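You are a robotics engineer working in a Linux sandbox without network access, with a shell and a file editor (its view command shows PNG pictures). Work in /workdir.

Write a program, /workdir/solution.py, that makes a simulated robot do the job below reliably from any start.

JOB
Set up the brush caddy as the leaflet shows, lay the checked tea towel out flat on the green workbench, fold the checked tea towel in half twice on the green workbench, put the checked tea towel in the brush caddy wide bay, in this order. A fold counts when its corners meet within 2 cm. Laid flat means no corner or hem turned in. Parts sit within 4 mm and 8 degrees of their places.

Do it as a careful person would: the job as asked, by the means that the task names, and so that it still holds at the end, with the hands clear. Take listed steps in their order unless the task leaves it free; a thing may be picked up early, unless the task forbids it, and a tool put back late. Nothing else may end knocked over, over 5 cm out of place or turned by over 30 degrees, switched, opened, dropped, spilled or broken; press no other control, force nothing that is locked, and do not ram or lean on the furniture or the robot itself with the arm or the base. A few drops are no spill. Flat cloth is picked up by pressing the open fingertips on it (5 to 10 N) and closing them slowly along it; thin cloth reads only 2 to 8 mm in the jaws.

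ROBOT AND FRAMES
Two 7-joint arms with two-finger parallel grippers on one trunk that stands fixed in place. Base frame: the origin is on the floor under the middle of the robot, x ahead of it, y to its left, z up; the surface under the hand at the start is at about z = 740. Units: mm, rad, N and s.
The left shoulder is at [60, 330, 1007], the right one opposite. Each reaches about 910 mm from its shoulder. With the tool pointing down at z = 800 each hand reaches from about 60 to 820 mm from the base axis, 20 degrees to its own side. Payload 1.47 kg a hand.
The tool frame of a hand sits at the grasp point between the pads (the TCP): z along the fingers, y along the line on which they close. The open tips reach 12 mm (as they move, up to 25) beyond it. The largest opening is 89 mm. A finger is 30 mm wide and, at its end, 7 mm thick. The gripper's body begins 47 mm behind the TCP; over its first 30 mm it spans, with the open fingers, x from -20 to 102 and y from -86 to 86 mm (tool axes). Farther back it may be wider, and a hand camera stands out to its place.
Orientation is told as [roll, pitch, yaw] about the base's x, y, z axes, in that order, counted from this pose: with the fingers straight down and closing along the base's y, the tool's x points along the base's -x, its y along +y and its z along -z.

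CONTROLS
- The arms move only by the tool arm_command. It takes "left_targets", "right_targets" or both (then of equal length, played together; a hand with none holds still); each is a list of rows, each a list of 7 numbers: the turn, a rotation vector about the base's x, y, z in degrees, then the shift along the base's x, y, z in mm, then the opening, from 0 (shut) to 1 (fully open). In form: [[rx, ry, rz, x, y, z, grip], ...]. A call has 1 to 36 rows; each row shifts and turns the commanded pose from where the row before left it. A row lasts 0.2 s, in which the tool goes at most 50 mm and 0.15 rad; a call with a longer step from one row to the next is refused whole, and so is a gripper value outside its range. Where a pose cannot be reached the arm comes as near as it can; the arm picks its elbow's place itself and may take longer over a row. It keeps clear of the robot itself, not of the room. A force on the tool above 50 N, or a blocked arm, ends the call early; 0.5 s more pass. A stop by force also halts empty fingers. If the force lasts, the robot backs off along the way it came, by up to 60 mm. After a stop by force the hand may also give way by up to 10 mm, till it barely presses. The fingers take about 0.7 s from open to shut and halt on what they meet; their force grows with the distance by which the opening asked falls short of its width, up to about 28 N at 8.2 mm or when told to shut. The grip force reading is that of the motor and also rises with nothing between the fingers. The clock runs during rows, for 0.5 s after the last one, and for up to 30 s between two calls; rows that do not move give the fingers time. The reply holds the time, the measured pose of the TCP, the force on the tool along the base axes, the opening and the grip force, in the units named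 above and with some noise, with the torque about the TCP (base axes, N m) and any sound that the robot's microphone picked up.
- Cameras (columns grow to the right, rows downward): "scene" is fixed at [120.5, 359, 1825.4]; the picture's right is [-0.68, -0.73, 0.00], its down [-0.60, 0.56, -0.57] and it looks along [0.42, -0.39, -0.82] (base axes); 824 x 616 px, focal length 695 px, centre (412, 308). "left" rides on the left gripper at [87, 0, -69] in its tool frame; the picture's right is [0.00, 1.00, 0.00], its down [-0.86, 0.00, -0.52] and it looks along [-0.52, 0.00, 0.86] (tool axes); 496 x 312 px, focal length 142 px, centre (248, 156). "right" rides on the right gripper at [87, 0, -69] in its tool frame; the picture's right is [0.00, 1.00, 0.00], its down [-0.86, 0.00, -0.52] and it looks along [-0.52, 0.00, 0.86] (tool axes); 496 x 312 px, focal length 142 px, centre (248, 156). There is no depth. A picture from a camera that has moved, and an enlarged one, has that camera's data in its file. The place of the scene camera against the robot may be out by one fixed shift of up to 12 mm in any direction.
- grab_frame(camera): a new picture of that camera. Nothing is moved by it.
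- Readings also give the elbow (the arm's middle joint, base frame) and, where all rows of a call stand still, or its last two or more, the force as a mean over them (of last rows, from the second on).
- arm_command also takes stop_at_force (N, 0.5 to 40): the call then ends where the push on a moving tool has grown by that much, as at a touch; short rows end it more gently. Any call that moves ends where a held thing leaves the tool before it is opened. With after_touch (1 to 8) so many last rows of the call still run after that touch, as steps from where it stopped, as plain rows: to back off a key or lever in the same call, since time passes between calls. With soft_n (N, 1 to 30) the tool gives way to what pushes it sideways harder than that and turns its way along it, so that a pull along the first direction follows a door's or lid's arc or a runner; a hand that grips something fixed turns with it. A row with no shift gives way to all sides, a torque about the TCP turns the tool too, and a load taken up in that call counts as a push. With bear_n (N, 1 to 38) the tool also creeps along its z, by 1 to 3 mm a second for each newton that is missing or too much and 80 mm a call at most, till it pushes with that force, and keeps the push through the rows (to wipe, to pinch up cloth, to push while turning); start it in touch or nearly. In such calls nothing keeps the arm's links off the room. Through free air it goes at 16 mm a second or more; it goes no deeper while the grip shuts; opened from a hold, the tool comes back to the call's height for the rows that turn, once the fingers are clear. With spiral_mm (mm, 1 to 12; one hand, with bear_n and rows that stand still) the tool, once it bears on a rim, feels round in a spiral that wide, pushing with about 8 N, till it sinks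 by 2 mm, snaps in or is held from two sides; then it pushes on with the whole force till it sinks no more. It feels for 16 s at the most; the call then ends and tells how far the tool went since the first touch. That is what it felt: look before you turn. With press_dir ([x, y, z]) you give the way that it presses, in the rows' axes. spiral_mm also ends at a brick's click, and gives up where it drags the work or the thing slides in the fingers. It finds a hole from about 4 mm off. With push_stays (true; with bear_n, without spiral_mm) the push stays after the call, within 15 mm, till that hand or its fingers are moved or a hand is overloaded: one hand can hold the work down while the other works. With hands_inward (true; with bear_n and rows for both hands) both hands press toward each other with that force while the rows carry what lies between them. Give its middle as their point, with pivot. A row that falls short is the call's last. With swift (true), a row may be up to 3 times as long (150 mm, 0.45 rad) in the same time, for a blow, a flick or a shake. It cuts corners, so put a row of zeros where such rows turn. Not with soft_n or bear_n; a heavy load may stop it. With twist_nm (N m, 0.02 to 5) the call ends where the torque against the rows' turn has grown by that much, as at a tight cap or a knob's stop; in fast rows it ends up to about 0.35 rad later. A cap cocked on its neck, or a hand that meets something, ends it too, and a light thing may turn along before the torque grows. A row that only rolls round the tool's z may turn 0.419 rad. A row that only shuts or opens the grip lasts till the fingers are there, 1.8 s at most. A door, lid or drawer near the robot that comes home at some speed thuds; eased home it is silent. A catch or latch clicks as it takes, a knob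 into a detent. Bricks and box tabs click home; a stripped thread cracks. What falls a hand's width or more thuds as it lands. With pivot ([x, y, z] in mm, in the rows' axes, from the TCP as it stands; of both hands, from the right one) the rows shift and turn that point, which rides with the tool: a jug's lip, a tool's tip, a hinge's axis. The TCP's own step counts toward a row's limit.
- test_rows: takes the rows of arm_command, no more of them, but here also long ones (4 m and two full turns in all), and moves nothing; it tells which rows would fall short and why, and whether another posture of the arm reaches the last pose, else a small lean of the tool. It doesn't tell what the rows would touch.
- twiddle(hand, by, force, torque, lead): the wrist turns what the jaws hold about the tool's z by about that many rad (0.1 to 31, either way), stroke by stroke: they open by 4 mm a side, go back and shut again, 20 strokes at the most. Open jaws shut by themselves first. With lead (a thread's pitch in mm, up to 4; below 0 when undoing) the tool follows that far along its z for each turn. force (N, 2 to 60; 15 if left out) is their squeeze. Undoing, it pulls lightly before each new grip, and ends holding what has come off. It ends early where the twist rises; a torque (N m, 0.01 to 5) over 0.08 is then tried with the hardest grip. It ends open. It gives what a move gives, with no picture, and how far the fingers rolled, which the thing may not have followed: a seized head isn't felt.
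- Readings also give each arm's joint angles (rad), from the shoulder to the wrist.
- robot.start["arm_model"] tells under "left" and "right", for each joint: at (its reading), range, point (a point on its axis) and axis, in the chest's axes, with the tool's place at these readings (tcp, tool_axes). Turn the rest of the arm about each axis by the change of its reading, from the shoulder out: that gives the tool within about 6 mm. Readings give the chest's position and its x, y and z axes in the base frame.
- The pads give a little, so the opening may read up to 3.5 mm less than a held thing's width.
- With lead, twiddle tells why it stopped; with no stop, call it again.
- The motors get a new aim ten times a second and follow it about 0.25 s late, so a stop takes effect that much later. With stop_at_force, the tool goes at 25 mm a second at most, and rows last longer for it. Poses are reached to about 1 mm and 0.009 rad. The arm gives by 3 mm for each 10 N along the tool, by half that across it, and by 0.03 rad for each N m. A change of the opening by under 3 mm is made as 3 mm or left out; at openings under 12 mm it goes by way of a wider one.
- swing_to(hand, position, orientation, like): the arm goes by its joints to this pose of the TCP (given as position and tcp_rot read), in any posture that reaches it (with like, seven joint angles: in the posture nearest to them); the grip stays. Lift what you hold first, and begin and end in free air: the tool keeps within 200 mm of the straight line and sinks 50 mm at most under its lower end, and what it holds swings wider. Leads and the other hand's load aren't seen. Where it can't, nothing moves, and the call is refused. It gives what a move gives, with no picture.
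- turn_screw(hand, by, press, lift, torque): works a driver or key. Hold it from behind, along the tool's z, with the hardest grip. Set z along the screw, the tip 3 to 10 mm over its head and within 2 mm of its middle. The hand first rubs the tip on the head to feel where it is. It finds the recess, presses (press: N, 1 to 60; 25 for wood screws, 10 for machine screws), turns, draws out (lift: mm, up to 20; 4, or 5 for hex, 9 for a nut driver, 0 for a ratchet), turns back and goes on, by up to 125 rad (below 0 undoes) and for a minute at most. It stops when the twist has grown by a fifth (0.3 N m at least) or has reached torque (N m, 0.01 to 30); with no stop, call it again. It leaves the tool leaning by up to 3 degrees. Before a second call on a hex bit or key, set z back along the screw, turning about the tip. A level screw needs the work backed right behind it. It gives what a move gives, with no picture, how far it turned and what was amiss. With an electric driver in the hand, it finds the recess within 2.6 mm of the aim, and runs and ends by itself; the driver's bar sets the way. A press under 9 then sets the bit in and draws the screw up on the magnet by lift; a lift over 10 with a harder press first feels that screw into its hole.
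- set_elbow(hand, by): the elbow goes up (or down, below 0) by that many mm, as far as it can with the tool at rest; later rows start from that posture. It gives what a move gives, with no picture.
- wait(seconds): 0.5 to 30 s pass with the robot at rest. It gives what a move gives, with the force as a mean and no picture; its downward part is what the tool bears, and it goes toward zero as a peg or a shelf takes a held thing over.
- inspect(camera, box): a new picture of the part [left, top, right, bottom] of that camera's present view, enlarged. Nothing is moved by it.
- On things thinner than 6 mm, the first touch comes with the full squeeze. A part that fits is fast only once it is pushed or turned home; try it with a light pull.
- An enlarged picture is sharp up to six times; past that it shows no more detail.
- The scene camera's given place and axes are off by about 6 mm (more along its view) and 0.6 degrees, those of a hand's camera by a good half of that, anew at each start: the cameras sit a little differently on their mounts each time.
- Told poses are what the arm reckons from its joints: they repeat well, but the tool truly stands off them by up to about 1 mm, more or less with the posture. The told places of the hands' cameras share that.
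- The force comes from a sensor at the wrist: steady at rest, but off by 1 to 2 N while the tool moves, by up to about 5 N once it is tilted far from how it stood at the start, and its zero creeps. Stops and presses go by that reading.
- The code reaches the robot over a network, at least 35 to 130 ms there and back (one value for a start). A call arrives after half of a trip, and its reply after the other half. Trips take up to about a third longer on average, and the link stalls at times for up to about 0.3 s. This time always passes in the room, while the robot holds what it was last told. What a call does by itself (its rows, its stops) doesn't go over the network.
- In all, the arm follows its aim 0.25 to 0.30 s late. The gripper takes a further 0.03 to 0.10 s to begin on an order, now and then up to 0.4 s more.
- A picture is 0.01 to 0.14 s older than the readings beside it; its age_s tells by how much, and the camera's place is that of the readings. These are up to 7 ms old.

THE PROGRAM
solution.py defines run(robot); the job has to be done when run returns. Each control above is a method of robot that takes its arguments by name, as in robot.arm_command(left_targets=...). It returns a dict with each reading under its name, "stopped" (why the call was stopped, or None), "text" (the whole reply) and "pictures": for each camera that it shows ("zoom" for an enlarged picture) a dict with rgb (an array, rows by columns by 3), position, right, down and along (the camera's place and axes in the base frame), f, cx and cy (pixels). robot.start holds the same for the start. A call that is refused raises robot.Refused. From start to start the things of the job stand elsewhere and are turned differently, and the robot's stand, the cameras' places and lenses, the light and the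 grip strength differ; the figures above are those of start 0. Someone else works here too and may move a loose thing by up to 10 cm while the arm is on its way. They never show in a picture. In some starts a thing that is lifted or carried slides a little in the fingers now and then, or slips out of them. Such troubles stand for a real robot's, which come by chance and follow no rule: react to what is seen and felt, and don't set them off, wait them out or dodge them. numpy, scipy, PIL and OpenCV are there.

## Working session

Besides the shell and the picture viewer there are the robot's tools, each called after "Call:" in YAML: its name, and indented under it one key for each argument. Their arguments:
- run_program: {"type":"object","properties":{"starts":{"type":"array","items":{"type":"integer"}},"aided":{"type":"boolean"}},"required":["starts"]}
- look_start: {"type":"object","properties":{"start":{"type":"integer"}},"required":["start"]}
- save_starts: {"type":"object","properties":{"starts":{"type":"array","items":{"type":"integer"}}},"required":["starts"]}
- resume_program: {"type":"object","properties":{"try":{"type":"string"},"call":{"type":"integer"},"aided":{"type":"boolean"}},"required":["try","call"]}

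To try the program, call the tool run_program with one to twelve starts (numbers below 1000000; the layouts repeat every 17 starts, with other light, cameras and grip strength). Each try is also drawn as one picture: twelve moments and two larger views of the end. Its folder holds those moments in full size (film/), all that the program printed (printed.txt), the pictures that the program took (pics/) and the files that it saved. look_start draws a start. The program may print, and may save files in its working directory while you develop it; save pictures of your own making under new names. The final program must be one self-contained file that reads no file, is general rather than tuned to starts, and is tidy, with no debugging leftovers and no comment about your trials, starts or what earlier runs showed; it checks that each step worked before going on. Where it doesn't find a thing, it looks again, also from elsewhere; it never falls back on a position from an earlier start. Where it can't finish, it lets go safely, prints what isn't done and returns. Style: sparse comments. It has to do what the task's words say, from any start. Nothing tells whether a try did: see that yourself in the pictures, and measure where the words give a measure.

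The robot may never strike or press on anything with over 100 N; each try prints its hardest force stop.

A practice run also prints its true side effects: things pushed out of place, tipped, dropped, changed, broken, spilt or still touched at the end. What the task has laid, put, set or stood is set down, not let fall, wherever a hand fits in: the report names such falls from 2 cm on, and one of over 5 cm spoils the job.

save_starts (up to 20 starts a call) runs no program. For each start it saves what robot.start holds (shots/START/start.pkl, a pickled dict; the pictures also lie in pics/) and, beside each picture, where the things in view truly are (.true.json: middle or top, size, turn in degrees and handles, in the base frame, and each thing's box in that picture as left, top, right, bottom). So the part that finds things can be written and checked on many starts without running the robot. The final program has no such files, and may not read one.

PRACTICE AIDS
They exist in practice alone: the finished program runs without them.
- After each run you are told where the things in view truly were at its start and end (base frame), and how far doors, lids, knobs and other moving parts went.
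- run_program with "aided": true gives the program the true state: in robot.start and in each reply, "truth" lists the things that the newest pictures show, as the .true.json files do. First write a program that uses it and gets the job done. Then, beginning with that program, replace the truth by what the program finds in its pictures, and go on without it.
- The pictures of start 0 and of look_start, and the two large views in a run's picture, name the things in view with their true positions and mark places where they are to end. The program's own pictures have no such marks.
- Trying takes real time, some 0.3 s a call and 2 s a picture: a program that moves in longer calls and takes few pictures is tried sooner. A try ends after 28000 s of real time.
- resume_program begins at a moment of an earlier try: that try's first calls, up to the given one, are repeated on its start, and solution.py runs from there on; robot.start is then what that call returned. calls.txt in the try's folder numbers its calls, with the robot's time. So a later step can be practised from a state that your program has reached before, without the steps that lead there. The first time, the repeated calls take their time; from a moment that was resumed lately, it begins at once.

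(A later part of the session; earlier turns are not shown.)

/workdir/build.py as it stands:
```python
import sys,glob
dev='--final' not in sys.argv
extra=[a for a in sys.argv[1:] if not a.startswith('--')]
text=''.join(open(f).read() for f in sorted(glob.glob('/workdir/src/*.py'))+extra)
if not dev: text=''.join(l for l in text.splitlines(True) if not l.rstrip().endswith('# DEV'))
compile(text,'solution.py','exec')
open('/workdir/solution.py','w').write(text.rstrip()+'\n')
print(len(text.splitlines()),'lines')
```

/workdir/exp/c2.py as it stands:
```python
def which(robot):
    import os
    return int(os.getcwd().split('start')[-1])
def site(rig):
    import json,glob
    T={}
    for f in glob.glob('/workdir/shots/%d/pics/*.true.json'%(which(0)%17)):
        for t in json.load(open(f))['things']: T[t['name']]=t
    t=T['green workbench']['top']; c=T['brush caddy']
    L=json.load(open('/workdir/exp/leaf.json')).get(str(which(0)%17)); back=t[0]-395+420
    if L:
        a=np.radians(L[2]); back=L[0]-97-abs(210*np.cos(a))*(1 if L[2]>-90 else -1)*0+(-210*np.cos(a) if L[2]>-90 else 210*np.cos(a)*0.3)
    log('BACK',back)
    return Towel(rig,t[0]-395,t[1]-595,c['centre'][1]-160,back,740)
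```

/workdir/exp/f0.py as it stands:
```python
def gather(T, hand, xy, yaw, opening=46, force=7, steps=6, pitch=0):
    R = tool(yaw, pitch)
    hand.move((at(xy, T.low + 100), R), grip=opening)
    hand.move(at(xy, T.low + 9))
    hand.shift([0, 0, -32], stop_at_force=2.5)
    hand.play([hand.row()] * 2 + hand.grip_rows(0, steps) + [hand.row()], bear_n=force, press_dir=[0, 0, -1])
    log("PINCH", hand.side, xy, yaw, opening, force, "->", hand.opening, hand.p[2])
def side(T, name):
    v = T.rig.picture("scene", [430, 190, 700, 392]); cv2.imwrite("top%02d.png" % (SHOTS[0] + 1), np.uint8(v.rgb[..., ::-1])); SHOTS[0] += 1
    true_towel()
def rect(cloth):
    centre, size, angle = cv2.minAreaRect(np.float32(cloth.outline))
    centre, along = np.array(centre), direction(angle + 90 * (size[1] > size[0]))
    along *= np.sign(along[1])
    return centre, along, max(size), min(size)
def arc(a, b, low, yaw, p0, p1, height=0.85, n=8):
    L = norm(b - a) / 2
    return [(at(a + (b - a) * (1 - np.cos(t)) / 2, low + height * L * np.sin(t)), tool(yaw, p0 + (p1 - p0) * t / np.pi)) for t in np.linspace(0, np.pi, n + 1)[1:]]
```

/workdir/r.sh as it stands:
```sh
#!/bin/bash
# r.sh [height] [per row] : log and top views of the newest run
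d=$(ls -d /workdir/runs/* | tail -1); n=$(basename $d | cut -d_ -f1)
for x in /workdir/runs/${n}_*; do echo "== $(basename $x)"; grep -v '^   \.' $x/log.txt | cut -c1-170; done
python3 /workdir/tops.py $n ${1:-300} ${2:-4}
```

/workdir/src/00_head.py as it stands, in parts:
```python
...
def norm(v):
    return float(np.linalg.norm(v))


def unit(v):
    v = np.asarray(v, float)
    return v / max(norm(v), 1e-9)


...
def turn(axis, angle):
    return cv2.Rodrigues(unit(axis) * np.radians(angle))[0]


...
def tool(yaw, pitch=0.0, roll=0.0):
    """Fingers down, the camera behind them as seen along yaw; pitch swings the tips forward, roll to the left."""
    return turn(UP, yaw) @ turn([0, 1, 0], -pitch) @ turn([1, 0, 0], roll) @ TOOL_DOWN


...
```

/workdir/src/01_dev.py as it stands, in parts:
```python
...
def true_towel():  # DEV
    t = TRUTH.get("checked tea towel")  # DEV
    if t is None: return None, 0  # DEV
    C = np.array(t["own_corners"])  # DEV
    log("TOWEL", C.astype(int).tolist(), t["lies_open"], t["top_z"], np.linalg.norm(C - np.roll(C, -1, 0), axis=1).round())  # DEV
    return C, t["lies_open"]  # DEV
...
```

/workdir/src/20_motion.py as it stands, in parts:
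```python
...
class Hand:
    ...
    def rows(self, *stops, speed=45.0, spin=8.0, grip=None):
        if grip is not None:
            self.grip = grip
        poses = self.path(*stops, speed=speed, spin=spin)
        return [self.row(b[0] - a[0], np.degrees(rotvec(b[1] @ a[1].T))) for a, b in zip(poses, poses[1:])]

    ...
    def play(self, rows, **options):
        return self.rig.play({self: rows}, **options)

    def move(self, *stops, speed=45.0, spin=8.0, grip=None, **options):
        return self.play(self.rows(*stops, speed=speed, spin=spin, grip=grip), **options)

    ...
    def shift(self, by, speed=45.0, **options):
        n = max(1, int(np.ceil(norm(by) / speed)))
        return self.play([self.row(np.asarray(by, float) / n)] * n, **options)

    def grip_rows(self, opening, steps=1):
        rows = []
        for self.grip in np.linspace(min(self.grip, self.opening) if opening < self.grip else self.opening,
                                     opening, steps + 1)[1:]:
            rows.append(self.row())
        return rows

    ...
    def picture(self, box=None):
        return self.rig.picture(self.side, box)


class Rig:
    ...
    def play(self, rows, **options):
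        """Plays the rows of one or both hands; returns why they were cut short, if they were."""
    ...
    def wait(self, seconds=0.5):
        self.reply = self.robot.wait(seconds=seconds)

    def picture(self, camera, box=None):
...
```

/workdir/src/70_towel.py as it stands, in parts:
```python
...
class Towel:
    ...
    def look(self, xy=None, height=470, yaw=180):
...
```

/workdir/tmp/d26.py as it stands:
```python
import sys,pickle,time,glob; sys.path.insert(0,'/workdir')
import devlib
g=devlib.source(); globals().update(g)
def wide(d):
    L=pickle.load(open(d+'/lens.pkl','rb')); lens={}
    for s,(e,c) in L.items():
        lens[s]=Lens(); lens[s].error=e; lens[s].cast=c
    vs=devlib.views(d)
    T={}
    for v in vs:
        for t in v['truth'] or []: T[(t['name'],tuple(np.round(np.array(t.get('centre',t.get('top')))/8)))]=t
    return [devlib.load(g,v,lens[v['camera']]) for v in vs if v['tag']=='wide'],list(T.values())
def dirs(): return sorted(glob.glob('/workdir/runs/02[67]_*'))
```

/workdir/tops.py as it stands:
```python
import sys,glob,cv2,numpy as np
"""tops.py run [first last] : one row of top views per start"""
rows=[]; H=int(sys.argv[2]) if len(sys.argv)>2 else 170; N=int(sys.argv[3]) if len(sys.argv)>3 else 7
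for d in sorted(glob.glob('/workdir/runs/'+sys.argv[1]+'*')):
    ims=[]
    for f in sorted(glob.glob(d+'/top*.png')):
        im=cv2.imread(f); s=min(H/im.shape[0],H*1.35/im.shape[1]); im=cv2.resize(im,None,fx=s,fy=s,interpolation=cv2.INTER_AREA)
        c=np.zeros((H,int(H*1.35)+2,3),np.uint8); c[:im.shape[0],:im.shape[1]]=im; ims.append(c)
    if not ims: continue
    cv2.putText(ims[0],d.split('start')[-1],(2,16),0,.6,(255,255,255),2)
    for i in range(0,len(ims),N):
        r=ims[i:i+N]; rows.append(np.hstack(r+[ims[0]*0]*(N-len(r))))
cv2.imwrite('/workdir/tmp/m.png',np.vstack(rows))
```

Call:
resume_program:
  try: "023_start9"
  call: 114
  aided: true

```text
start 9: the program ran to its end; ended at 269 s after 15 calls; force stops 0; side effects: none; picture: runs/032_start9/film.png
truly, at the start (base frame, mm): brush caddy middle [355.0, -79.0, 760.0], turned -90.0 degrees; caddy handle middle [583.0, -126.0, 791.0], turned -91.0 degrees; red tube middle [497.0, 2.0, 783.0], turned -91.0 degrees; red stencil brush middle [550.0, -49.0, 811.0], turned -91.0 degrees; paste stick middle [544.0, -93.0, 787.0], turned -36.0 degrees; yellow tube middle [659.0, 51.0, 754.0], turned 97.0 degrees; yellow stencil brush middle [552.0, 51.0, 811.0], turned -91.0 degrees; paste stick middle [516.0, -152.0, 787.0], turned -177.0 degrees; blue tube middle [498.0, 52.0, 783.0], turned -91.0 degrees; blue stencil brush middle [551.0, 1.0, 811.0], turned -91.0 degrees; paste stick middle [513.0, -305.0, 781.0], turned 42.0 degrees; checked tea towel middle [446.0, -494.0, 761.0], its own corners [[427.0, -380.0, 741.0], [399.0, -489.0, 741.0], [426.0, -610.0, 741.0], [469.0, -442.0, 744.0]], 21% lying open; green workbench top [598.0, -348.0, 740.0], turned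 -90.0 degrees; brush caddy wide bay top [354.0, -24.0, 748.0], turned -90.0 degrees; brush board middle [536.0, -74.0, 758.0], turned -91.0 degrees; small yellow t-shirt middle [469.0, 387.0, 772.0], its own corners (two of the hem, then the upper outer ends) [[378.0, 357.0, 746.0], [465.0, 349.0, 742.0], [543.0, 316.0, 743.0], [437.0, 482.0, 741.0]], the middle of its top edge [558.0, 433.0, 747.0], 23% lying open
truly, at the end (base frame, mm): brush caddy middle [355.0, -79.0, 760.0], turned -90.0 degrees; caddy handle middle [583.0, -126.0, 791.0], turned -91.0 degrees; red tube middle [497.0, 2.0, 783.0], turned -91.0 degrees; red stencil brush middle [550.0, -49.0, 811.0], turned -91.0 degrees; paste stick middle [544.0, -93.0, 787.0], turned -36.0 degrees; yellow tube middle [659.0, 51.0, 754.0], turned 97.0 degrees; yellow stencil brush middle [552.0, 51.0, 811.0], turned -91.0 degrees; paste stick middle [516.0, -152.0, 787.0], turned -177.0 degrees; blue tube middle [498.0, 52.0, 783.0], turned -91.0 degrees; blue stencil brush middle [551.0, 1.0, 811.0], turned -91.0 degrees; paste stick middle [479.0, -252.0, 753.0], turned -63.0 degrees; checked tea towel middle [359.0, -541.0, 748.0], its own corners [[433.0, -584.0, 741.0], [354.0, -534.0, 775.0], [397.0, -538.0, 754.0], [435.0, -574.0, 745.0]], 21% lying open; green workbench top [598.0, -348.0, 740.0], turned -90.0 degrees; brush caddy wide bay top [354.0, -24.0, 748.0], turned -90.0 degrees; brush board middle [536.0, -74.0, 758.0], turned -91.0 degrees
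```

```bash
cd /workdir; ./r.sh 300 3
```

```text
== 032_start9
BACK 623.0
PINCH right [353.0, -300.0] 270 60 10 -> 4.8 767.0
TOWEL [[432, -581, 741], [350, -391, 802], [354, -388, 823], [434, -568, 752]] 0.26 880.0 [216.0, 22.0, 209.0, 17.0]
TOWEL [[433, -584, 741], [352, -526, 775], [370, -526, 749], [433, -573, 753]] 0.2 782.0 [105.0, 32.0, 79.0, 16.0]
TOWEL [[433, -584, 741], [354, -534, 775], [397, -538, 754], [435, -574, 745]] 0.21 786.0 [99.0, 48.0, 53.0, 11.0]
```

View /workdir/tmp/m.png

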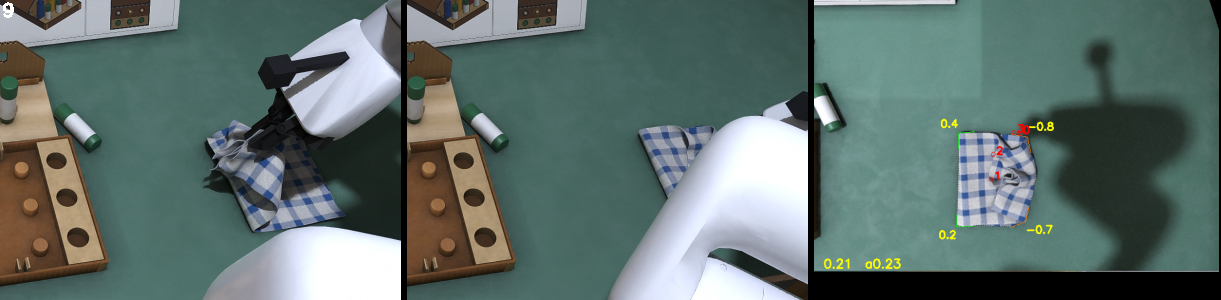

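```bash
cd /workdir; cat > exp/f1.py <<'EOF'
def run(robot):
    rig=Rig(robot); T=site(rig); hand=rig.right
    a, b = np.array([413.,-305.]), np.array([418.,-572.])
    gather(T, hand, a, 270, 50, 10, 8)
    tip = lambda p, R: (p - 20 * R[:, 2], R)
    stops=[tip(*s) for s in arc(a, b, T.top + 12, 270, 0, -55, 0.8)]
    hand.move(*stops[:4], speed=30)
    side(T,'')
    hand.move(*stops[4:], speed=30)
    true_towel()
    hand.play(hand.grip_rows(40,3) + hand.rows(hand.p - 50 * hand.R[:,2], hand.p + [0,-60,120]))
    T.look()
EOF
python3 build.py exp/c2.py exp/f0.py exp/f1.py
```

```text
1914 lines
```

Call:
resume_program:
  try: "023_start9"
  call: 114
  aided: true

```text
start 9: the program ran to its end; ended at 268 s after 14 calls; force stops 0; side effects: none; picture: runs/033_start9/film.png
truly, at the start (base frame, mm): brush caddy middle [355.0, -79.0, 760.0], turned -90.0 degrees; caddy handle middle [583.0, -126.0, 791.0], turned -91.0 degrees; red tube middle [497.0, 2.0, 783.0], turned -91.0 degrees; red stencil brush middle [550.0, -49.0, 811.0], turned -91.0 degrees; paste stick middle [544.0, -93.0, 787.0], turned -36.0 degrees; yellow tube middle [659.0, 51.0, 754.0], turned 97.0 degrees; yellow stencil brush middle [552.0, 51.0, 811.0], turned -91.0 degrees; paste stick middle [516.0, -152.0, 787.0], turned -177.0 degrees; blue tube middle [498.0, 52.0, 783.0], turned -91.0 degrees; blue stencil brush middle [551.0, 1.0, 811.0], turned -91.0 degrees; paste stick middle [513.0, -305.0, 781.0], turned 42.0 degrees; checked tea towel middle [446.0, -494.0, 761.0], its own corners [[427.0, -380.0, 741.0], [399.0, -489.0, 741.0], [426.0, -610.0, 741.0], [469.0, -442.0, 744.0]], 21% lying open; green workbench top [598.0, -348.0, 740.0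], turned -90.0 degrees; brush caddy wide bay top [354.0, -24.0, 748.0], turned -90.0 degrees; brush board middle [536.0, -74.0, 758.0], turned -91.0 degrees; small yellow t-shirt middle [469.0, 387.0, 772.0], its own corners (two of the hem, then the upper outer ends) [[378.0, 357.0, 746.0], [465.0, 349.0, 742.0], [543.0, 316.0, 743.0], [437.0, 482.0, 741.0]], the middle of its top edge [558.0, 433.0, 747.0], 23% lying open
truly, at the end (base frame, mm): brush caddy middle [355.0, -79.0, 760.0], turned -90.0 degrees; caddy handle middle [583.0, -126.0, 791.0], turned -91.0 degrees; red tube middle [497.0, 2.0, 783.0], turned -91.0 degrees; red stencil brush middle [550.0, -49.0, 811.0], turned -91.0 degrees; paste stick middle [544.0, -93.0, 787.0], turned -36.0 degrees; yellow tube middle [659.0, 51.0, 754.0], turned 97.0 degrees; yellow stencil brush middle [552.0, 51.0, 811.0], turned -91.0 degrees; paste stick middle [516.0, -152.0, 787.0], turned -177.0 degrees; blue tube middle [498.0, 52.0, 783.0], turned -91.0 degrees; blue stencil brush middle [551.0, 1.0, 811.0], turned -91.0 degrees; paste stick middle [479.0, -252.0, 753.0], turned -63.0 degrees; checked tea towel middle [374.0, -535.0, 749.0], its own corners [[426.0, -592.0, 741.0], [440.0, -591.0, 754.0], [449.0, -613.0, 778.0], [430.0, -584.0, 743.0]], 21% lying open; green workbench top [598.0, -348.0, 740.0], turned -90.0 degrees; brush caddy wide bay top [354.0, -24.0, 748.0], turned -90.0 degrees; brush board middle [536.0, -74.0, 758.0], turned -91.0 degrees
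```

```bash
cd /workdir; ./r.sh 400 2
```

```text
== 033_start9
BACK 623.0
PINCH right [413.0, -305.0] 270 50 10 -> 6.7 767.0
TOWEL [[429, -588, 741], [416, -432, 864], [416, -421, 874], [431, -577, 753]] 0.3 884.0 [199.0, 15.0, 198.0, 16.0]
TOWEL [[429, -588, 741], [416, -432, 864], [416, -421, 874], [431, -577, 753]] 0.3 884.0 [199.0, 15.0, 198.0, 16.0]
TOWEL [[426, -592, 741], [440, -591, 754], [449, -613, 778], [430, -584, 743]] 0.21 786.0 [19.0, 34.0, 49.0, 9.0]
```

View /workdir/tmp/m.png

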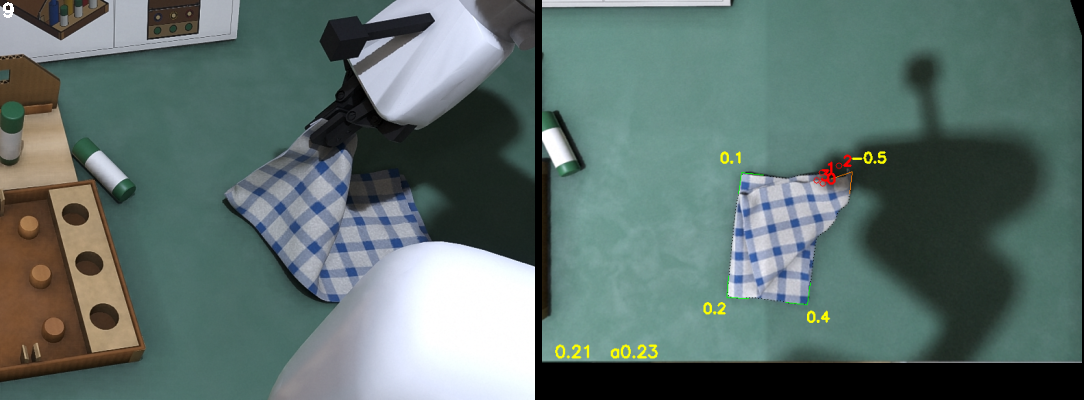

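```bash
cd /workdir; cat >> exp/f0.py <<'EOF'
def drag(T, hand, xy, by, force, yaw=180, opening=0, speed=8):
    xy=np.array(xy,float)
    hand.move((at(xy, T.low + 45), tool(yaw)), grip=opening)
    hand.move(at(xy, T.low + 16))
    hand.shift([0, 0, -32], stop_at_force=2)
    n=int(np.ceil(norm(by)/speed))
    hand.play([hand.row()] * 2 + [hand.row(at(by,0)/n)]*n + [hand.row()], bear_n=force, press_dir=[0, 0, -1])
    log("DRAG", xy, by, force, hand.p, hand.force)
    hand.shift([0,0,45])
    T.rig.picture(hand.side); true_towel()
EOF
cat > exp/f1.py <<'EOF'
def run(robot):
    rig=Rig(robot); T=site(rig); hand=rig.right
    rig.picture('scene'); true_towel()
    drag(T,hand,[412,-550],[0,-14],2)
    drag(T,hand,[405,-305],[10,-14],2)
    T.look()
    drag(T,hand,[412,-560],[15,0],4)
    drag(T,hand,[420,-560],[-15,0],1)
    drag(T,hand,[412,-560],[0,-15],8)
    drag(T,hand,[295,-560],[0,-20],4)
    T.look()
EOF
python3 build.py exp/c2.py exp/f0.py exp/f1.py
```

```text
1923 lines
```

Call:
resume_program:
  try: "023_start9"
  call: 114
  aided: true

```text
start 9: the program ran to its end; ended at 286 s after 49 calls; force stops 0; side effects: none; picture: runs/034_start9/film.png
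truly, at the start (base frame, mm): brush caddy middle [355.0, -79.0, 760.0], turned -90.0 degrees; caddy handle middle [583.0, -126.0, 791.0], turned -91.0 degrees; red tube middle [497.0, 2.0, 783.0], turned -91.0 degrees; red stencil brush middle [550.0, -49.0, 811.0], turned -91.0 degrees; paste stick middle [544.0, -93.0, 787.0], turned -36.0 degrees; yellow tube middle [659.0, 51.0, 754.0], turned 97.0 degrees; yellow stencil brush middle [552.0, 51.0, 811.0], turned -91.0 degrees; paste stick middle [516.0, -152.0, 787.0], turned -177.0 degrees; blue tube middle [498.0, 52.0, 783.0], turned -91.0 degrees; blue stencil brush middle [551.0, 1.0, 811.0], turned -91.0 degrees; paste stick middle [513.0, -305.0, 781.0], turned 42.0 degrees; checked tea towel middle [446.0, -494.0, 761.0], its own corners [[427.0, -380.0, 741.0], [399.0, -489.0, 741.0], [426.0, -610.0, 741.0], [469.0, -442.0, 744.0]], 21% lying open; green workbench top [598.0, -348.0, 740.0], turned -90.0 degrees; brush caddy wide bay top [354.0, -24.0, 748.0], turned -90.0 degrees; brush board middle [536.0, -74.0, 758.0], turned -91.0 degrees; small yellow t-shirt middle [469.0, 387.0, 772.0], its own corners (two of the hem, then the upper outer ends) [[378.0, 357.0, 746.0], [465.0, 349.0, 742.0], [543.0, 316.0, 743.0], [437.0, 482.0, 741.0]], the middle of its top edge [558.0, 433.0, 747.0], 23% lying open
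truly, at the end (base frame, mm): brush caddy middle [355.0, -79.0, 760.0], turned -90.0 degrees; caddy handle middle [583.0, -126.0, 791.0], turned -91.0 degrees; red tube middle [497.0, 2.0, 783.0], turned -91.0 degrees; red stencil brush middle [550.0, -49.0, 811.0], turned -91.0 degrees; paste stick middle [544.0, -93.0, 787.0], turned -36.0 degrees; yellow tube middle [659.0, 51.0, 754.0], turned 97.0 degrees; yellow stencil brush middle [552.0, 51.0, 811.0], turned -91.0 degrees; paste stick middle [516.0, -152.0, 787.0], turned -177.0 degrees; blue tube middle [498.0, 52.0, 783.0], turned -91.0 degrees; blue stencil brush middle [551.0, 1.0, 811.0], turned -91.0 degrees; paste stick middle [479.0, -252.0, 753.0], turned -63.0 degrees; checked tea towel middle [367.0, -476.0, 742.0], its own corners [[444.0, -627.0, 741.0], [441.0, -336.0, 746.0], [434.0, -322.0, 744.0], [443.0, -618.0, 750.0]], 49% lying open; green workbench top [598.0, -348.0, 740.0], turned -90.0 degrees; brush caddy wide bay top [354.0, -24.0, 748.0], turned -90.0 degrees; brush board middle [536.0, -74.0, 758.0], turned -91.0 degrees
```

```bash
cd /workdir; ./r.sh 400 2
```

```text
== 034_start9
BACK 623.0
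TOWEL [[432, -586, 741], [433, -295, 746], [423, -278, 748], [435, -574, 752]] 0.5 752.0 [291.0, 20.0, 296.0, 17.0]
DRAG [412.0, -550.0] [0, -14] 2 [411.9, -564.5, 767.5] [0.1, 0.5, 1.4]
TOWEL [[431, -600, 741], [440, -308, 746], [432, -292, 748], [434, -589, 750]] 0.51 752.0 [292.0, 18.0, 297.0, 15.0]
DRAG [405.0, -305.0] [10, -14] 2 [415.2, -319.6, 767.4] [-0.3, 0.6, 2.4]
TOWEL [[431, -601, 741], [448, -317, 747], [442, -301, 744], [433, -590, 751]] 0.5 753.0 [285.0, 17.0, 289.0, 15.0]
TOWEL [[431, -601, 741], [448, -317, 747], [442, -301, 744], [433, -590, 751]] 0.5 753.0 [285.0, 17.0, 289.0, 15.0]
DRAG [412.0, -560.0] [15, 0] 4 [427.4, -559.9, 767.0] [-0.4, -0.2, 3.0]
TOWEL [[446, -601, 741], [447, -312, 747], [439, -297, 744], [449, -589, 752]] 0.51 753.0 [289.0, 17.0, 292.0, 17.0]
DRAG [420.0, -560.0] [-15, 0] 1 [405.6, -560.3, 767.5] [1.0, -0.1, 0.5]
TOWEL [[439, -601, 742], [447, -312, 747], [440, -297, 744], [438, -591, 751]] 0.51 752.0 [289.0, 17.0, 294.0, 13.0]
DRAG [412.0, -560.0] [0, -15] 8 [413.5, -574.5, 766.6] [-0.2, 2.8, 9.1]
TOWEL [[440, -616, 742], [452, -323, 746], [446, -309, 744], [439, -606, 750]] 0.51 751.0 [293.0, 15.0, 297.0, 13.0]
DRAG [295.0, -560.0] [0, -20] 4 [295.7, -580.2, 766.5] [1.2, 1.2, 4.0]
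TOWEL [[444, -627, 741], [441, -336, 746], [434, -322, 744], [443, -618, 750]] 0.49 750.0 [291.0, 16.0, 296.0, 13.0]
TOWEL [[444, -627, 741], [441, -336, 746], [434, -322, 744], [443, -618, 750]] 0.49 750.0 [291.0, 16.0, 296.0, 13.0]
```

View /workdir/tmp/m.png

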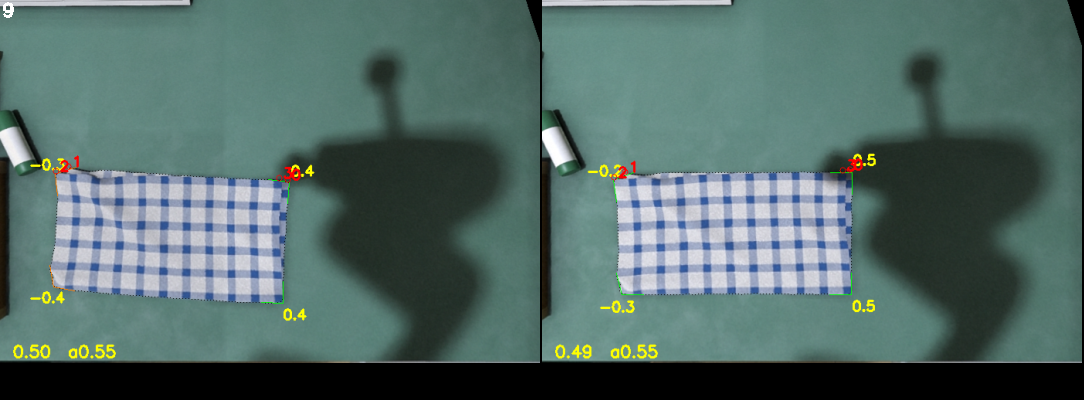

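```bash
cd /workdir; cat > exp/f1.py <<'EOF'
def run(robot):
    rig=Rig(robot); T=site(rig); hand=rig.right
    for xy,yaw,o,f in (([405,-555],225,22,3),([405,-470],180,30,3),([405,-390],180,30,7),([330,-540],180,22,7),([330,-460],180,40,2),([330,-370],180,36,5),([400,-315],135,30,5)):
        xy=np.array(xy,float)
        gather(T,hand,xy,yaw,o,f,5)
        hand.shift([0,0,45],speed=20); v=rig.picture('scene'); log('  lifted',hand.opening, TRUTH['checked tea towel']['top_z'])
        hand.shift([0, 0, T.low - 8 - hand.p[2]], speed=20, stop_at_force=2.5)
        hand.play([hand.row()] + hand.grip_rows(o+10, 4) + [hand.row()], bear_n=3, press_dir=[0, 0, -1])
        hand.shift([0,0,45]); rig.picture('scene'); true_towel()
    T.look()
EOF
python3 build.py exp/c2.py exp/f0.py exp/f1.py
```

```text
1922 lines
```

Call:
resume_program:
  try: "023_start9"
  call: 114
  aided: true

```text
start 9: the program ran to its end; ended at 356 s after 76 calls; force stops 0; side effects: none; picture: runs/035_start9/film.png
truly, at the start (base frame, mm): brush caddy middle [355.0, -79.0, 760.0], turned -90.0 degrees; caddy handle middle [583.0, -126.0, 791.0], turned -91.0 degrees; red tube middle [497.0, 2.0, 783.0], turned -91.0 degrees; red stencil brush middle [550.0, -49.0, 811.0], turned -91.0 degrees; paste stick middle [544.0, -93.0, 787.0], turned -36.0 degrees; yellow tube middle [659.0, 51.0, 754.0], turned 97.0 degrees; yellow stencil brush middle [552.0, 51.0, 811.0], turned -91.0 degrees; paste stick middle [516.0, -152.0, 787.0], turned -177.0 degrees; blue tube middle [498.0, 52.0, 783.0], turned -91.0 degrees; blue stencil brush middle [551.0, 1.0, 811.0], turned -91.0 degrees; paste stick middle [513.0, -305.0, 781.0], turned 42.0 degrees; checked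 tea towel middle [446.0, -494.0, 761.0], its own corners [[427.0, -380.0, 741.0], [399.0, -489.0, 741.0], [426.0, -610.0, 741.0], [469.0, -442.0, 744.0]], 21% lying open; green workbench top [598.0, -348.0, 740.0], turned -90.0 degrees; brush caddy wide bay top [354.0, -24.0, 748.0], turned -90.0 degrees; brush board middle [536.0, -74.0, 758.0], turned -91.0 degrees; small yellow t-shirt middle [469.0, 387.0, 772.0], its own corners (two of the hem, then the upper outer ends) [[378.0, 357.0, 746.0], [465.0, 349.0, 742.0], [543.0, 316.0, 743.0], [437.0, 482.0, 741.0]], the middle of its top edge [558.0, 433.0, 747.0], 23% lying open
truly, at the end (base frame, mm): brush caddy middle [355.0, -79.0, 760.0], turned -90.0 degrees; caddy handle middle [583.0, -126.0, 791.0], turned -91.0 degrees; red tube middle [497.0, 2.0, 783.0], turned -91.0 degrees; red stencil brush middle [550.0, -49.0, 811.0], turned -91.0 degrees; paste stick middle [544.0, -93.0, 787.0], turned -36.0 degrees; yellow tube middle [659.0, 51.0, 754.0], turned 97.0 degrees; yellow stencil brush middle [552.0, 51.0, 811.0], turned -91.0 degrees; paste stick middle [516.0, -152.0, 787.0], turned -177.0 degrees; blue tube middle [498.0, 52.0, 783.0], turned -91.0 degrees; blue stencil brush middle [551.0, 1.0, 811.0], turned -91.0 degrees; paste stick middle [479.0, -252.0, 753.0], turned -63.0 degrees; checked tea towel middle [364.0, -442.0, 745.0], its own corners [[430.0, -592.0, 744.0], [417.0, -310.0, 741.0], [459.0, -332.0, 741.0], [433.0, -568.0, 749.0]], 47% lying open; green workbench top [598.0, -348.0, 740.0], turned -90.0 degrees; brush caddy wide bay top [354.0, -24.0, 748.0], turned -90.0 degrees; brush board middle [536.0, -74.0, 758.0], turned -91.0 degrees
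```

```bash
cd /workdir; ./r.sh 400 2
```

```text
== 035_start9
BACK 623.0
PINCH right [405.0, -555.0] 225 22 3 -> 1.9 767.3
  lifted 1.9 796.0
TOWEL [[442, -591, 744], [435, -298, 745], [435, -290, 745], [438, -581, 750]] 0.51 754.0 [293.0, 8.0, 291.0, 12.0]
PINCH right [405.0, -470.0] 180 30 3 -> 1.9 767.4
  lifted 1.9 802.0
TOWEL [[443, -591, 743], [438, -301, 743], [462, -322, 741], [444, -582, 750]] 0.5 759.0 [290.0, 32.0, 261.0, 11.0]
PINCH right [405.0, -390.0] 180 30 7 -> 1.9 767.0
  lifted 1.9 795.0
TOWEL [[443, -590, 744], [443, -310, 743], [479, -346, 741], [445, -574, 749]] 0.47 761.0 [280.0, 51.0, 231.0, 17.0]
PINCH right [330.0, -540.0] 180 22 7 -> 0.0 766.3
  lifted 0.0 759.0
TOWEL [[443, -592, 744], [443, -310, 743], [479, -346, 741], [445, -576, 749]] 0.47 759.0 [282.0, 51.0, 233.0, 17.0]
PINCH right [330.0, -460.0] 180 40 2 -> 2.4 767.0
  lifted 2.4 800.0
TOWEL [[430, -593, 744], [429, -310, 744], [465, -346, 741], [433, -570, 749]] 0.45 772.0 [283.0, 51.0, 226.0, 24.0]
PINCH right [330.0, -370.0] 180 36 5 -> 2.4 767.2
  lifted 2.4 797.0
TOWEL [[430, -593, 745], [417, -310, 742], [455, -336, 741], [433, -569, 749]] 0.44 767.0 [283.0, 46.0, 234.0, 25.0]
PINCH right [400.0, -315.0] 135 30 5 -> 2.4 767.0
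  lifted 2.4 796.0
TOWEL [[430, -592, 744], [417, -310, 741], [459, -332, 741], [433, -568, 749]] 0.47 765.0 [282.0, 47.0, 238.0, 25.0]
TOWEL [[430, -592, 744], [417, -310, 741], [459, -332, 741], [433, -568, 749]] 0.47 765.0 [282.0, 47.0, 238.0, 25.0]
```

View /workdir/tmp/m.png

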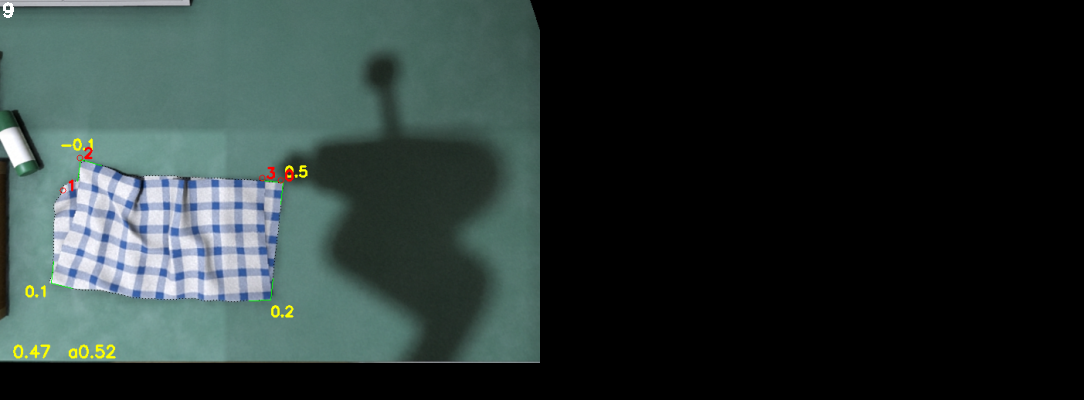

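```bash
cd /workdir; cat > exp/f1.py <<'EOF'
def run(robot):
    rig=Rig(robot); T=site(rig); hand=rig.right
    centre, along = np.array([385.,-432.]), np.array([0.,1.])
    gather(T, hand, centre, 180, 70, 8, 10)
    hand.move(at(centre, T.top + 120), at(centre - 100 * along, T.top + 215),at(centre - 200 * along, T.top + 215), speed=35)
    side(T,'')
    P=lambda d,h,r:(at(centre+d*along,T.top+h), turn([1,0,0],-r)@tool(180))
    hand.move(P(-150,160,15),P(-40,120,35),P(50,60,45),P(90,28,45), speed=30)
    side(T,'')
    hand.play(hand.grip_rows(24,3) + hand.rows(hand.p - 40 * hand.R[:,2], hand.p + [0,30,120]))
    T.look()
EOF
python3 build.py exp/c2.py exp/f0.py exp/f1.py
```

```text
1923 lines
```

Call:
resume_program:
  try: "023_start9"
  call: 114
  aided: true

```text
start 9: the program ran to its end; ended at 268 s after 15 calls; force stops 0; side effects: none; picture: runs/036_start9/film.png
truly, at the start (base frame, mm): brush caddy middle [355.0, -79.0, 760.0], turned -90.0 degrees; caddy handle middle [583.0, -126.0, 791.0], turned -91.0 degrees; red tube middle [497.0, 2.0, 783.0], turned -91.0 degrees; red stencil brush middle [550.0, -49.0, 811.0], turned -91.0 degrees; paste stick middle [544.0, -93.0, 787.0], turned -36.0 degrees; yellow tube middle [659.0, 51.0, 754.0], turned 97.0 degrees; yellow stencil brush middle [552.0, 51.0, 811.0], turned -91.0 degrees; paste stick middle [516.0, -152.0, 787.0], turned -177.0 degrees; blue tube middle [498.0, 52.0, 783.0], turned -91.0 degrees; blue stencil brush middle [551.0, 1.0, 811.0], turned -91.0 degrees; paste stick middle [513.0, -305.0, 781.0], turned 42.0 degrees; checked tea towel middle [446.0, -494.0, 761.0], its own corners [[427.0, -380.0, 741.0], [399.0, -489.0, 741.0], [426.0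, -610.0, 741.0], [469.0, -442.0, 744.0]], 21% lying open; green workbench top [598.0, -348.0, 740.0], turned -90.0 degrees; brush caddy wide bay top [354.0, -24.0, 748.0], turned -90.0 degrees; brush board middle [536.0, -74.0, 758.0], turned -91.0 degrees; small yellow t-shirt middle [469.0, 387.0, 772.0], its own corners (two of the hem, then the upper outer ends) [[378.0, 357.0, 746.0], [465.0, 349.0, 742.0], [543.0, 316.0, 743.0], [437.0, 482.0, 741.0]], the middle of its top edge [558.0, 433.0, 747.0], 23% lying open
truly, at the end (base frame, mm): brush caddy middle [355.0, -79.0, 760.0], turned -90.0 degrees; caddy handle middle [583.0, -126.0, 791.0], turned -91.0 degrees; red tube middle [497.0, 2.0, 783.0], turned -91.0 degrees; red stencil brush middle [550.0, -49.0, 811.0], turned -91.0 degrees; paste stick middle [544.0, -93.0, 787.0], turned -36.0 degrees; yellow tube middle [659.0, 51.0, 754.0], turned 97.0 degrees; yellow stencil brush middle [552.0, 51.0, 811.0], turned -91.0 degrees; paste stick middle [516.0, -152.0, 787.0], turned -177.0 degrees; blue tube middle [498.0, 52.0, 783.0], turned -91.0 degrees; blue stencil brush middle [551.0, 1.0, 811.0], turned -91.0 degrees; paste stick middle [479.0, -252.0, 753.0], turned -63.0 degrees; checked tea towel middle [365.0, -418.0, 747.0], its own corners [[443.0, -508.0, 741.0], [438.0, -472.0, 746.0], [447.0, -465.0, 746.0], [432.0, -478.0, 753.0]], 28% lying open; green workbench top [598.0, -348.0, 740.0], turned -90.0 degrees; brush caddy wide bay top [354.0, -24.0, 748.0], turned -90.0 degrees; brush board middle [536.0, -74.0, 758.0], turned -91.0 degrees
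```

```bash
cd /workdir; ./r.sh 330 3
```

```text
== 036_start9
BACK 623.0
PINCH right [385.0, -432.0] 180 70 8 -> 8.4 766.8
TOWEL [[445, -621, 779], [436, -613, 814], [438, -598, 814], [423, -652, 809]] 0.1 955.0 [37.0, 15.0, 56.0, 48.0]
TOWEL [[443, -508, 741], [438, -472, 746], [446, -465, 746], [432, -477, 754]] 0.27 775.0 [37.0, 11.0, 20.0, 35.0]
TOWEL [[443, -508, 741], [438, -472, 746], [447, -465, 746], [432, -478, 753]] 0.28 775.0 [37.0, 11.0, 21.0, 34.0]
```

View /workdir/tmp/m.png

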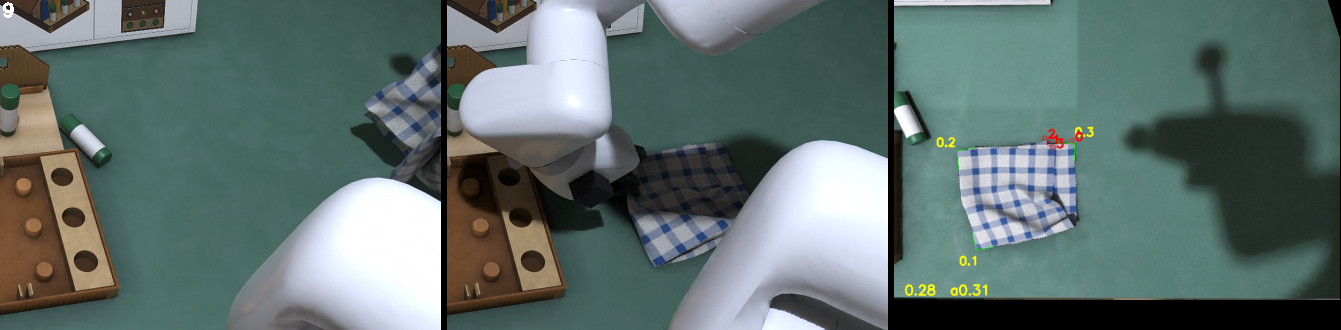

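```bash
cd /workdir; cat > exp/f1.py <<'EOF'
def run(robot):
    rig=Rig(robot); T=site(rig); hand=rig.right
    centre, along = np.array([365.,-432.]), np.array([0.,1.])
    gather(T, hand, centre, 180, 60, 20, 12)
    side(T,'')
    hand.move(at(centre, T.top + 120), at(centre - 40 * along, T.top + 215),at(centre - 100 * along, T.top + 215), speed=35)
    side(T,'')
    P=lambda d,h,r:(at(centre+d*along,T.top+h), turn([1,0,0],-r)@tool(180))
    hand.move(P(-170,205,0),P(-150,160,15),P(-40,120,35),P(50,60,45),P(90,28,45), speed=30)
    hand.play(hand.grip_rows(24,3) + hand.rows(hand.p - 40 * hand.R[:,2], hand.p + [0,30,120]))
    T.look()
EOF
python3 build.py exp/c2.py exp/f0.py exp/f1.py
```

```text
1923 lines
```

Call:
resume_program:
  try: "023_start9"
  call: 114
  aided: true

```text
start 9: the program ran to its end; ended at 269 s after 15 calls; force stops 0; side effects: none; picture: runs/037_start9/film.png
truly, at the start (base frame, mm): brush caddy middle [355.0, -79.0, 760.0], turned -90.0 degrees; caddy handle middle [583.0, -126.0, 791.0], turned -91.0 degrees; red tube middle [497.0, 2.0, 783.0], turned -91.0 degrees; red stencil brush middle [550.0, -49.0, 811.0], turned -91.0 degrees; paste stick middle [544.0, -93.0, 787.0], turned -36.0 degrees; yellow tube middle [659.0, 51.0, 754.0], turned 97.0 degrees; yellow stencil brush middle [552.0, 51.0, 811.0], turned -91.0 degrees; paste stick middle [516.0, -152.0, 787.0], turned -177.0 degrees; blue tube middle [498.0, 52.0, 783.0], turned -91.0 degrees; blue stencil brush middle [551.0, 1.0, 811.0], turned -91.0 degrees; paste stick middle [513.0, -305.0, 781.0], turned 42.0 degrees; checked tea towel middle [446.0, -494.0, 761.0], its own corners [[427.0, -380.0, 741.0], [399.0, -489.0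, 741.0], [426.0, -610.0, 741.0], [469.0, -442.0, 744.0]], 21% lying open; green workbench top [598.0, -348.0, 740.0], turned -90.0 degrees; brush caddy wide bay top [354.0, -24.0, 748.0], turned -90.0 degrees; brush board middle [536.0, -74.0, 758.0], turned -91.0 degrees; small yellow t-shirt middle [469.0, 387.0, 772.0], its own corners (two of the hem, then the upper outer ends) [[378.0, 357.0, 746.0], [465.0, 349.0, 742.0], [543.0, 316.0, 743.0], [437.0, 482.0, 741.0]], the middle of its top edge [558.0, 433.0, 747.0], 23% lying open
truly, at the end (base frame, mm): brush caddy middle [355.0, -79.0, 760.0], turned -90.0 degrees; caddy handle middle [583.0, -126.0, 791.0], turned -91.0 degrees; red tube middle [497.0, 2.0, 783.0], turned -91.0 degrees; red stencil brush middle [550.0, -49.0, 811.0], turned -91.0 degrees; paste stick middle [544.0, -93.0, 787.0], turned -36.0 degrees; yellow tube middle [659.0, 51.0, 754.0], turned 97.0 degrees; yellow stencil brush middle [552.0, 51.0, 811.0], turned -91.0 degrees; paste stick middle [516.0, -152.0, 787.0], turned -177.0 degrees; blue tube middle [498.0, 52.0, 783.0], turned -91.0 degrees; blue stencil brush middle [551.0, 1.0, 811.0], turned -91.0 degrees; paste stick middle [479.0, -252.0, 753.0], turned -63.0 degrees; checked tea towel middle [365.0, -456.0, 755.0], its own corners [[422.0, -591.0, 741.0], [301.0, -469.0, 745.0], [419.0, -497.0, 742.0], [436.0, -477.0, 748.0]], 31% lying open; green workbench top [598.0, -348.0, 740.0], turned -90.0 degrees; brush caddy wide bay top [354.0, -24.0, 748.0], turned -90.0 degrees; brush board middle [536.0, -74.0, 758.0], turned -91.0 degrees
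```

```bash
cd /workdir; ./r.sh 330 3
```

```text
== 037_start9
BACK 623.0
PINCH right [365.0, -432.0] 180 60 20 -> 11.3 766.9
TOWEL [[434, -569, 743], [436, -313, 746], [431, -303, 750], [434, -554, 751]] 0.43 769.0 [256.0, 12.0, 251.0, 17.0]
TOWEL [[432, -570, 742], [311, -414, 745], [410, -507, 782], [399, -556, 798]] 0.16 938.0 [197.0, 141.0, 53.0, 66.0]
TOWEL [[422, -591, 741], [301, -469, 745], [419, -497, 742], [436, -477, 748]] 0.31 793.0 [172.0, 121.0, 27.0, 115.0]
```

View /workdir/tmp/m.png

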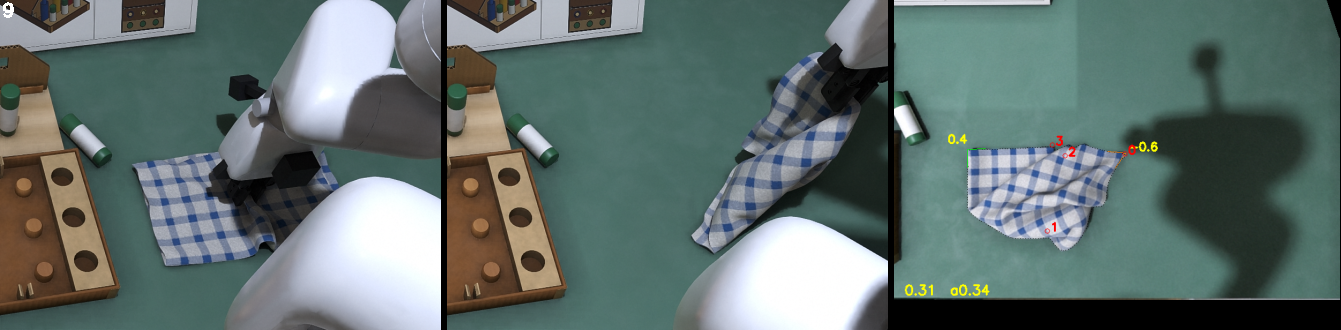

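```bash
cd /workdir; cat > exp/f1.py <<'EOF'
def run(robot):
    rig=Rig(robot); T=site(rig); hand=rig.right
    centre = np.array([312.,-432.]); along=unit([-0.6,1])
    gather(T, hand, centre, 180, 85, 10, 12)
    end=np.array([330.,-380.])
    P=lambda d,h,r:(at(end+d*along,T.top+h), turn([1,0,0],-r)@tool(180))
    hand.move(at(centre, T.top + 140), P(-200,240,0),P(-270,235,0), speed=35)
    rig.wait(1)
    rig.picture('scene'); true_towel()
    hand.move(P(-230,190,10),P(-130,140,25), speed=30)
    side(T,'')
    hand.move(P(-40,65,40),P(0,28,40), speed=30)
    hand.play(hand.grip_rows(24,3) + hand.rows(hand.p - 40 * hand.R[:,2], hand.p + [0,30,120]))
    T.look()
EOF
python3 build.py exp/c2.py exp/f0.py exp/f1.py
```

```text
1926 lines
```

Call:
resume_program:
  try: "023_start9"
  call: 114
  aided: true

```text
start 9: the program ran to its end; ended at 271 s after 17 calls; force stops 0; side effects: none; picture: runs/038_start9/film.png
truly, at the start (base frame, mm): brush caddy middle [355.0, -79.0, 760.0], turned -90.0 degrees; caddy handle middle [583.0, -126.0, 791.0], turned -91.0 degrees; red tube middle [497.0, 2.0, 783.0], turned -91.0 degrees; red stencil brush middle [550.0, -49.0, 811.0], turned -91.0 degrees; paste stick middle [544.0, -93.0, 787.0], turned -36.0 degrees; yellow tube middle [659.0, 51.0, 754.0], turned 97.0 degrees; yellow stencil brush middle [552.0, 51.0, 811.0], turned -91.0 degrees; paste stick middle [516.0, -152.0, 787.0], turned -177.0 degrees; blue tube middle [498.0, 52.0, 783.0], turned -91.0 degrees; blue stencil brush middle [551.0, 1.0, 811.0], turned -91.0 degrees; paste stick middle [513.0, -305.0, 781.0], turned 42.0 degrees; checked tea towel middle [446.0, -494.0, 761.0], its own corners [[427.0, -380.0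, 741.0], [399.0, -489.0, 741.0], [426.0, -610.0, 741.0], [469.0, -442.0, 744.0]], 21% lying open; green workbench top [598.0, -348.0, 740.0], turned -90.0 degrees; brush caddy wide bay top [354.0, -24.0, 748.0], turned -90.0 degrees; brush board middle [536.0, -74.0, 758.0], turned -91.0 degrees; small yellow t-shirt middle [469.0, 387.0, 772.0], its own corners (two of the hem, then the upper outer ends) [[378.0, 357.0, 746.0], [465.0, 349.0, 742.0], [543.0, 316.0, 743.0], [437.0, 482.0, 741.0]], the middle of its top edge [558.0, 433.0, 747.0], 23% lying open
truly, at the end (base frame, mm): brush caddy middle [355.0, -79.0, 760.0], turned -90.0 degrees; caddy handle middle [583.0, -126.0, 791.0], turned -91.0 degrees; red tube middle [497.0, 2.0, 783.0], turned -91.0 degrees; red stencil brush middle [550.0, -49.0, 811.0], turned -91.0 degrees; paste stick middle [544.0, -93.0, 787.0], turned -36.0 degrees; yellow tube middle [659.0, 51.0, 754.0], turned 97.0 degrees; yellow stencil brush middle [552.0, 51.0, 811.0], turned -91.0 degrees; paste stick middle [516.0, -152.0, 787.0], turned -177.0 degrees; blue tube middle [498.0, 52.0, 783.0], turned -91.0 degrees; blue stencil brush middle [551.0, 1.0, 811.0], turned -91.0 degrees; paste stick middle [479.0, -252.0, 753.0], turned -63.0 degrees; checked tea towel middle [368.0, -450.0, 752.0], its own corners [[418.0, -551.0, 741.0], [412.0, -495.0, 741.0], [393.0, -514.0, 747.0], [428.0, -527.0, 752.0]], 25% lying open; green workbench top [598.0, -348.0, 740.0], turned -90.0 degrees; brush caddy wide bay top [354.0, -24.0, 748.0], turned -90.0 degrees; brush board middle [536.0, -74.0, 758.0], turned -91.0 degrees
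```

```bash
cd /workdir; ./r.sh 330 2
```

```text
== 038_start9
BACK 623.0
PINCH right [312.0, -432.0] 180 85 10 -> 7.9 767.2
TOWEL [[525, -610, 778], [500, -578, 812], [484, -583, 803], [539, -612, 807]] 0.1 978.0 [53.0, 19.0, 62.0, 32.0]
TOWEL [[480, -583, 741], [466, -527, 741], [449, -548, 741], [487, -557, 745]] 0.14 885.0 [58.0, 27.0, 39.0, 27.0]
TOWEL [[418, -551, 741], [412, -495, 741], [393, -514, 747], [428, -527, 752]] 0.25 770.0 [56.0, 28.0, 38.0, 28.0]
```

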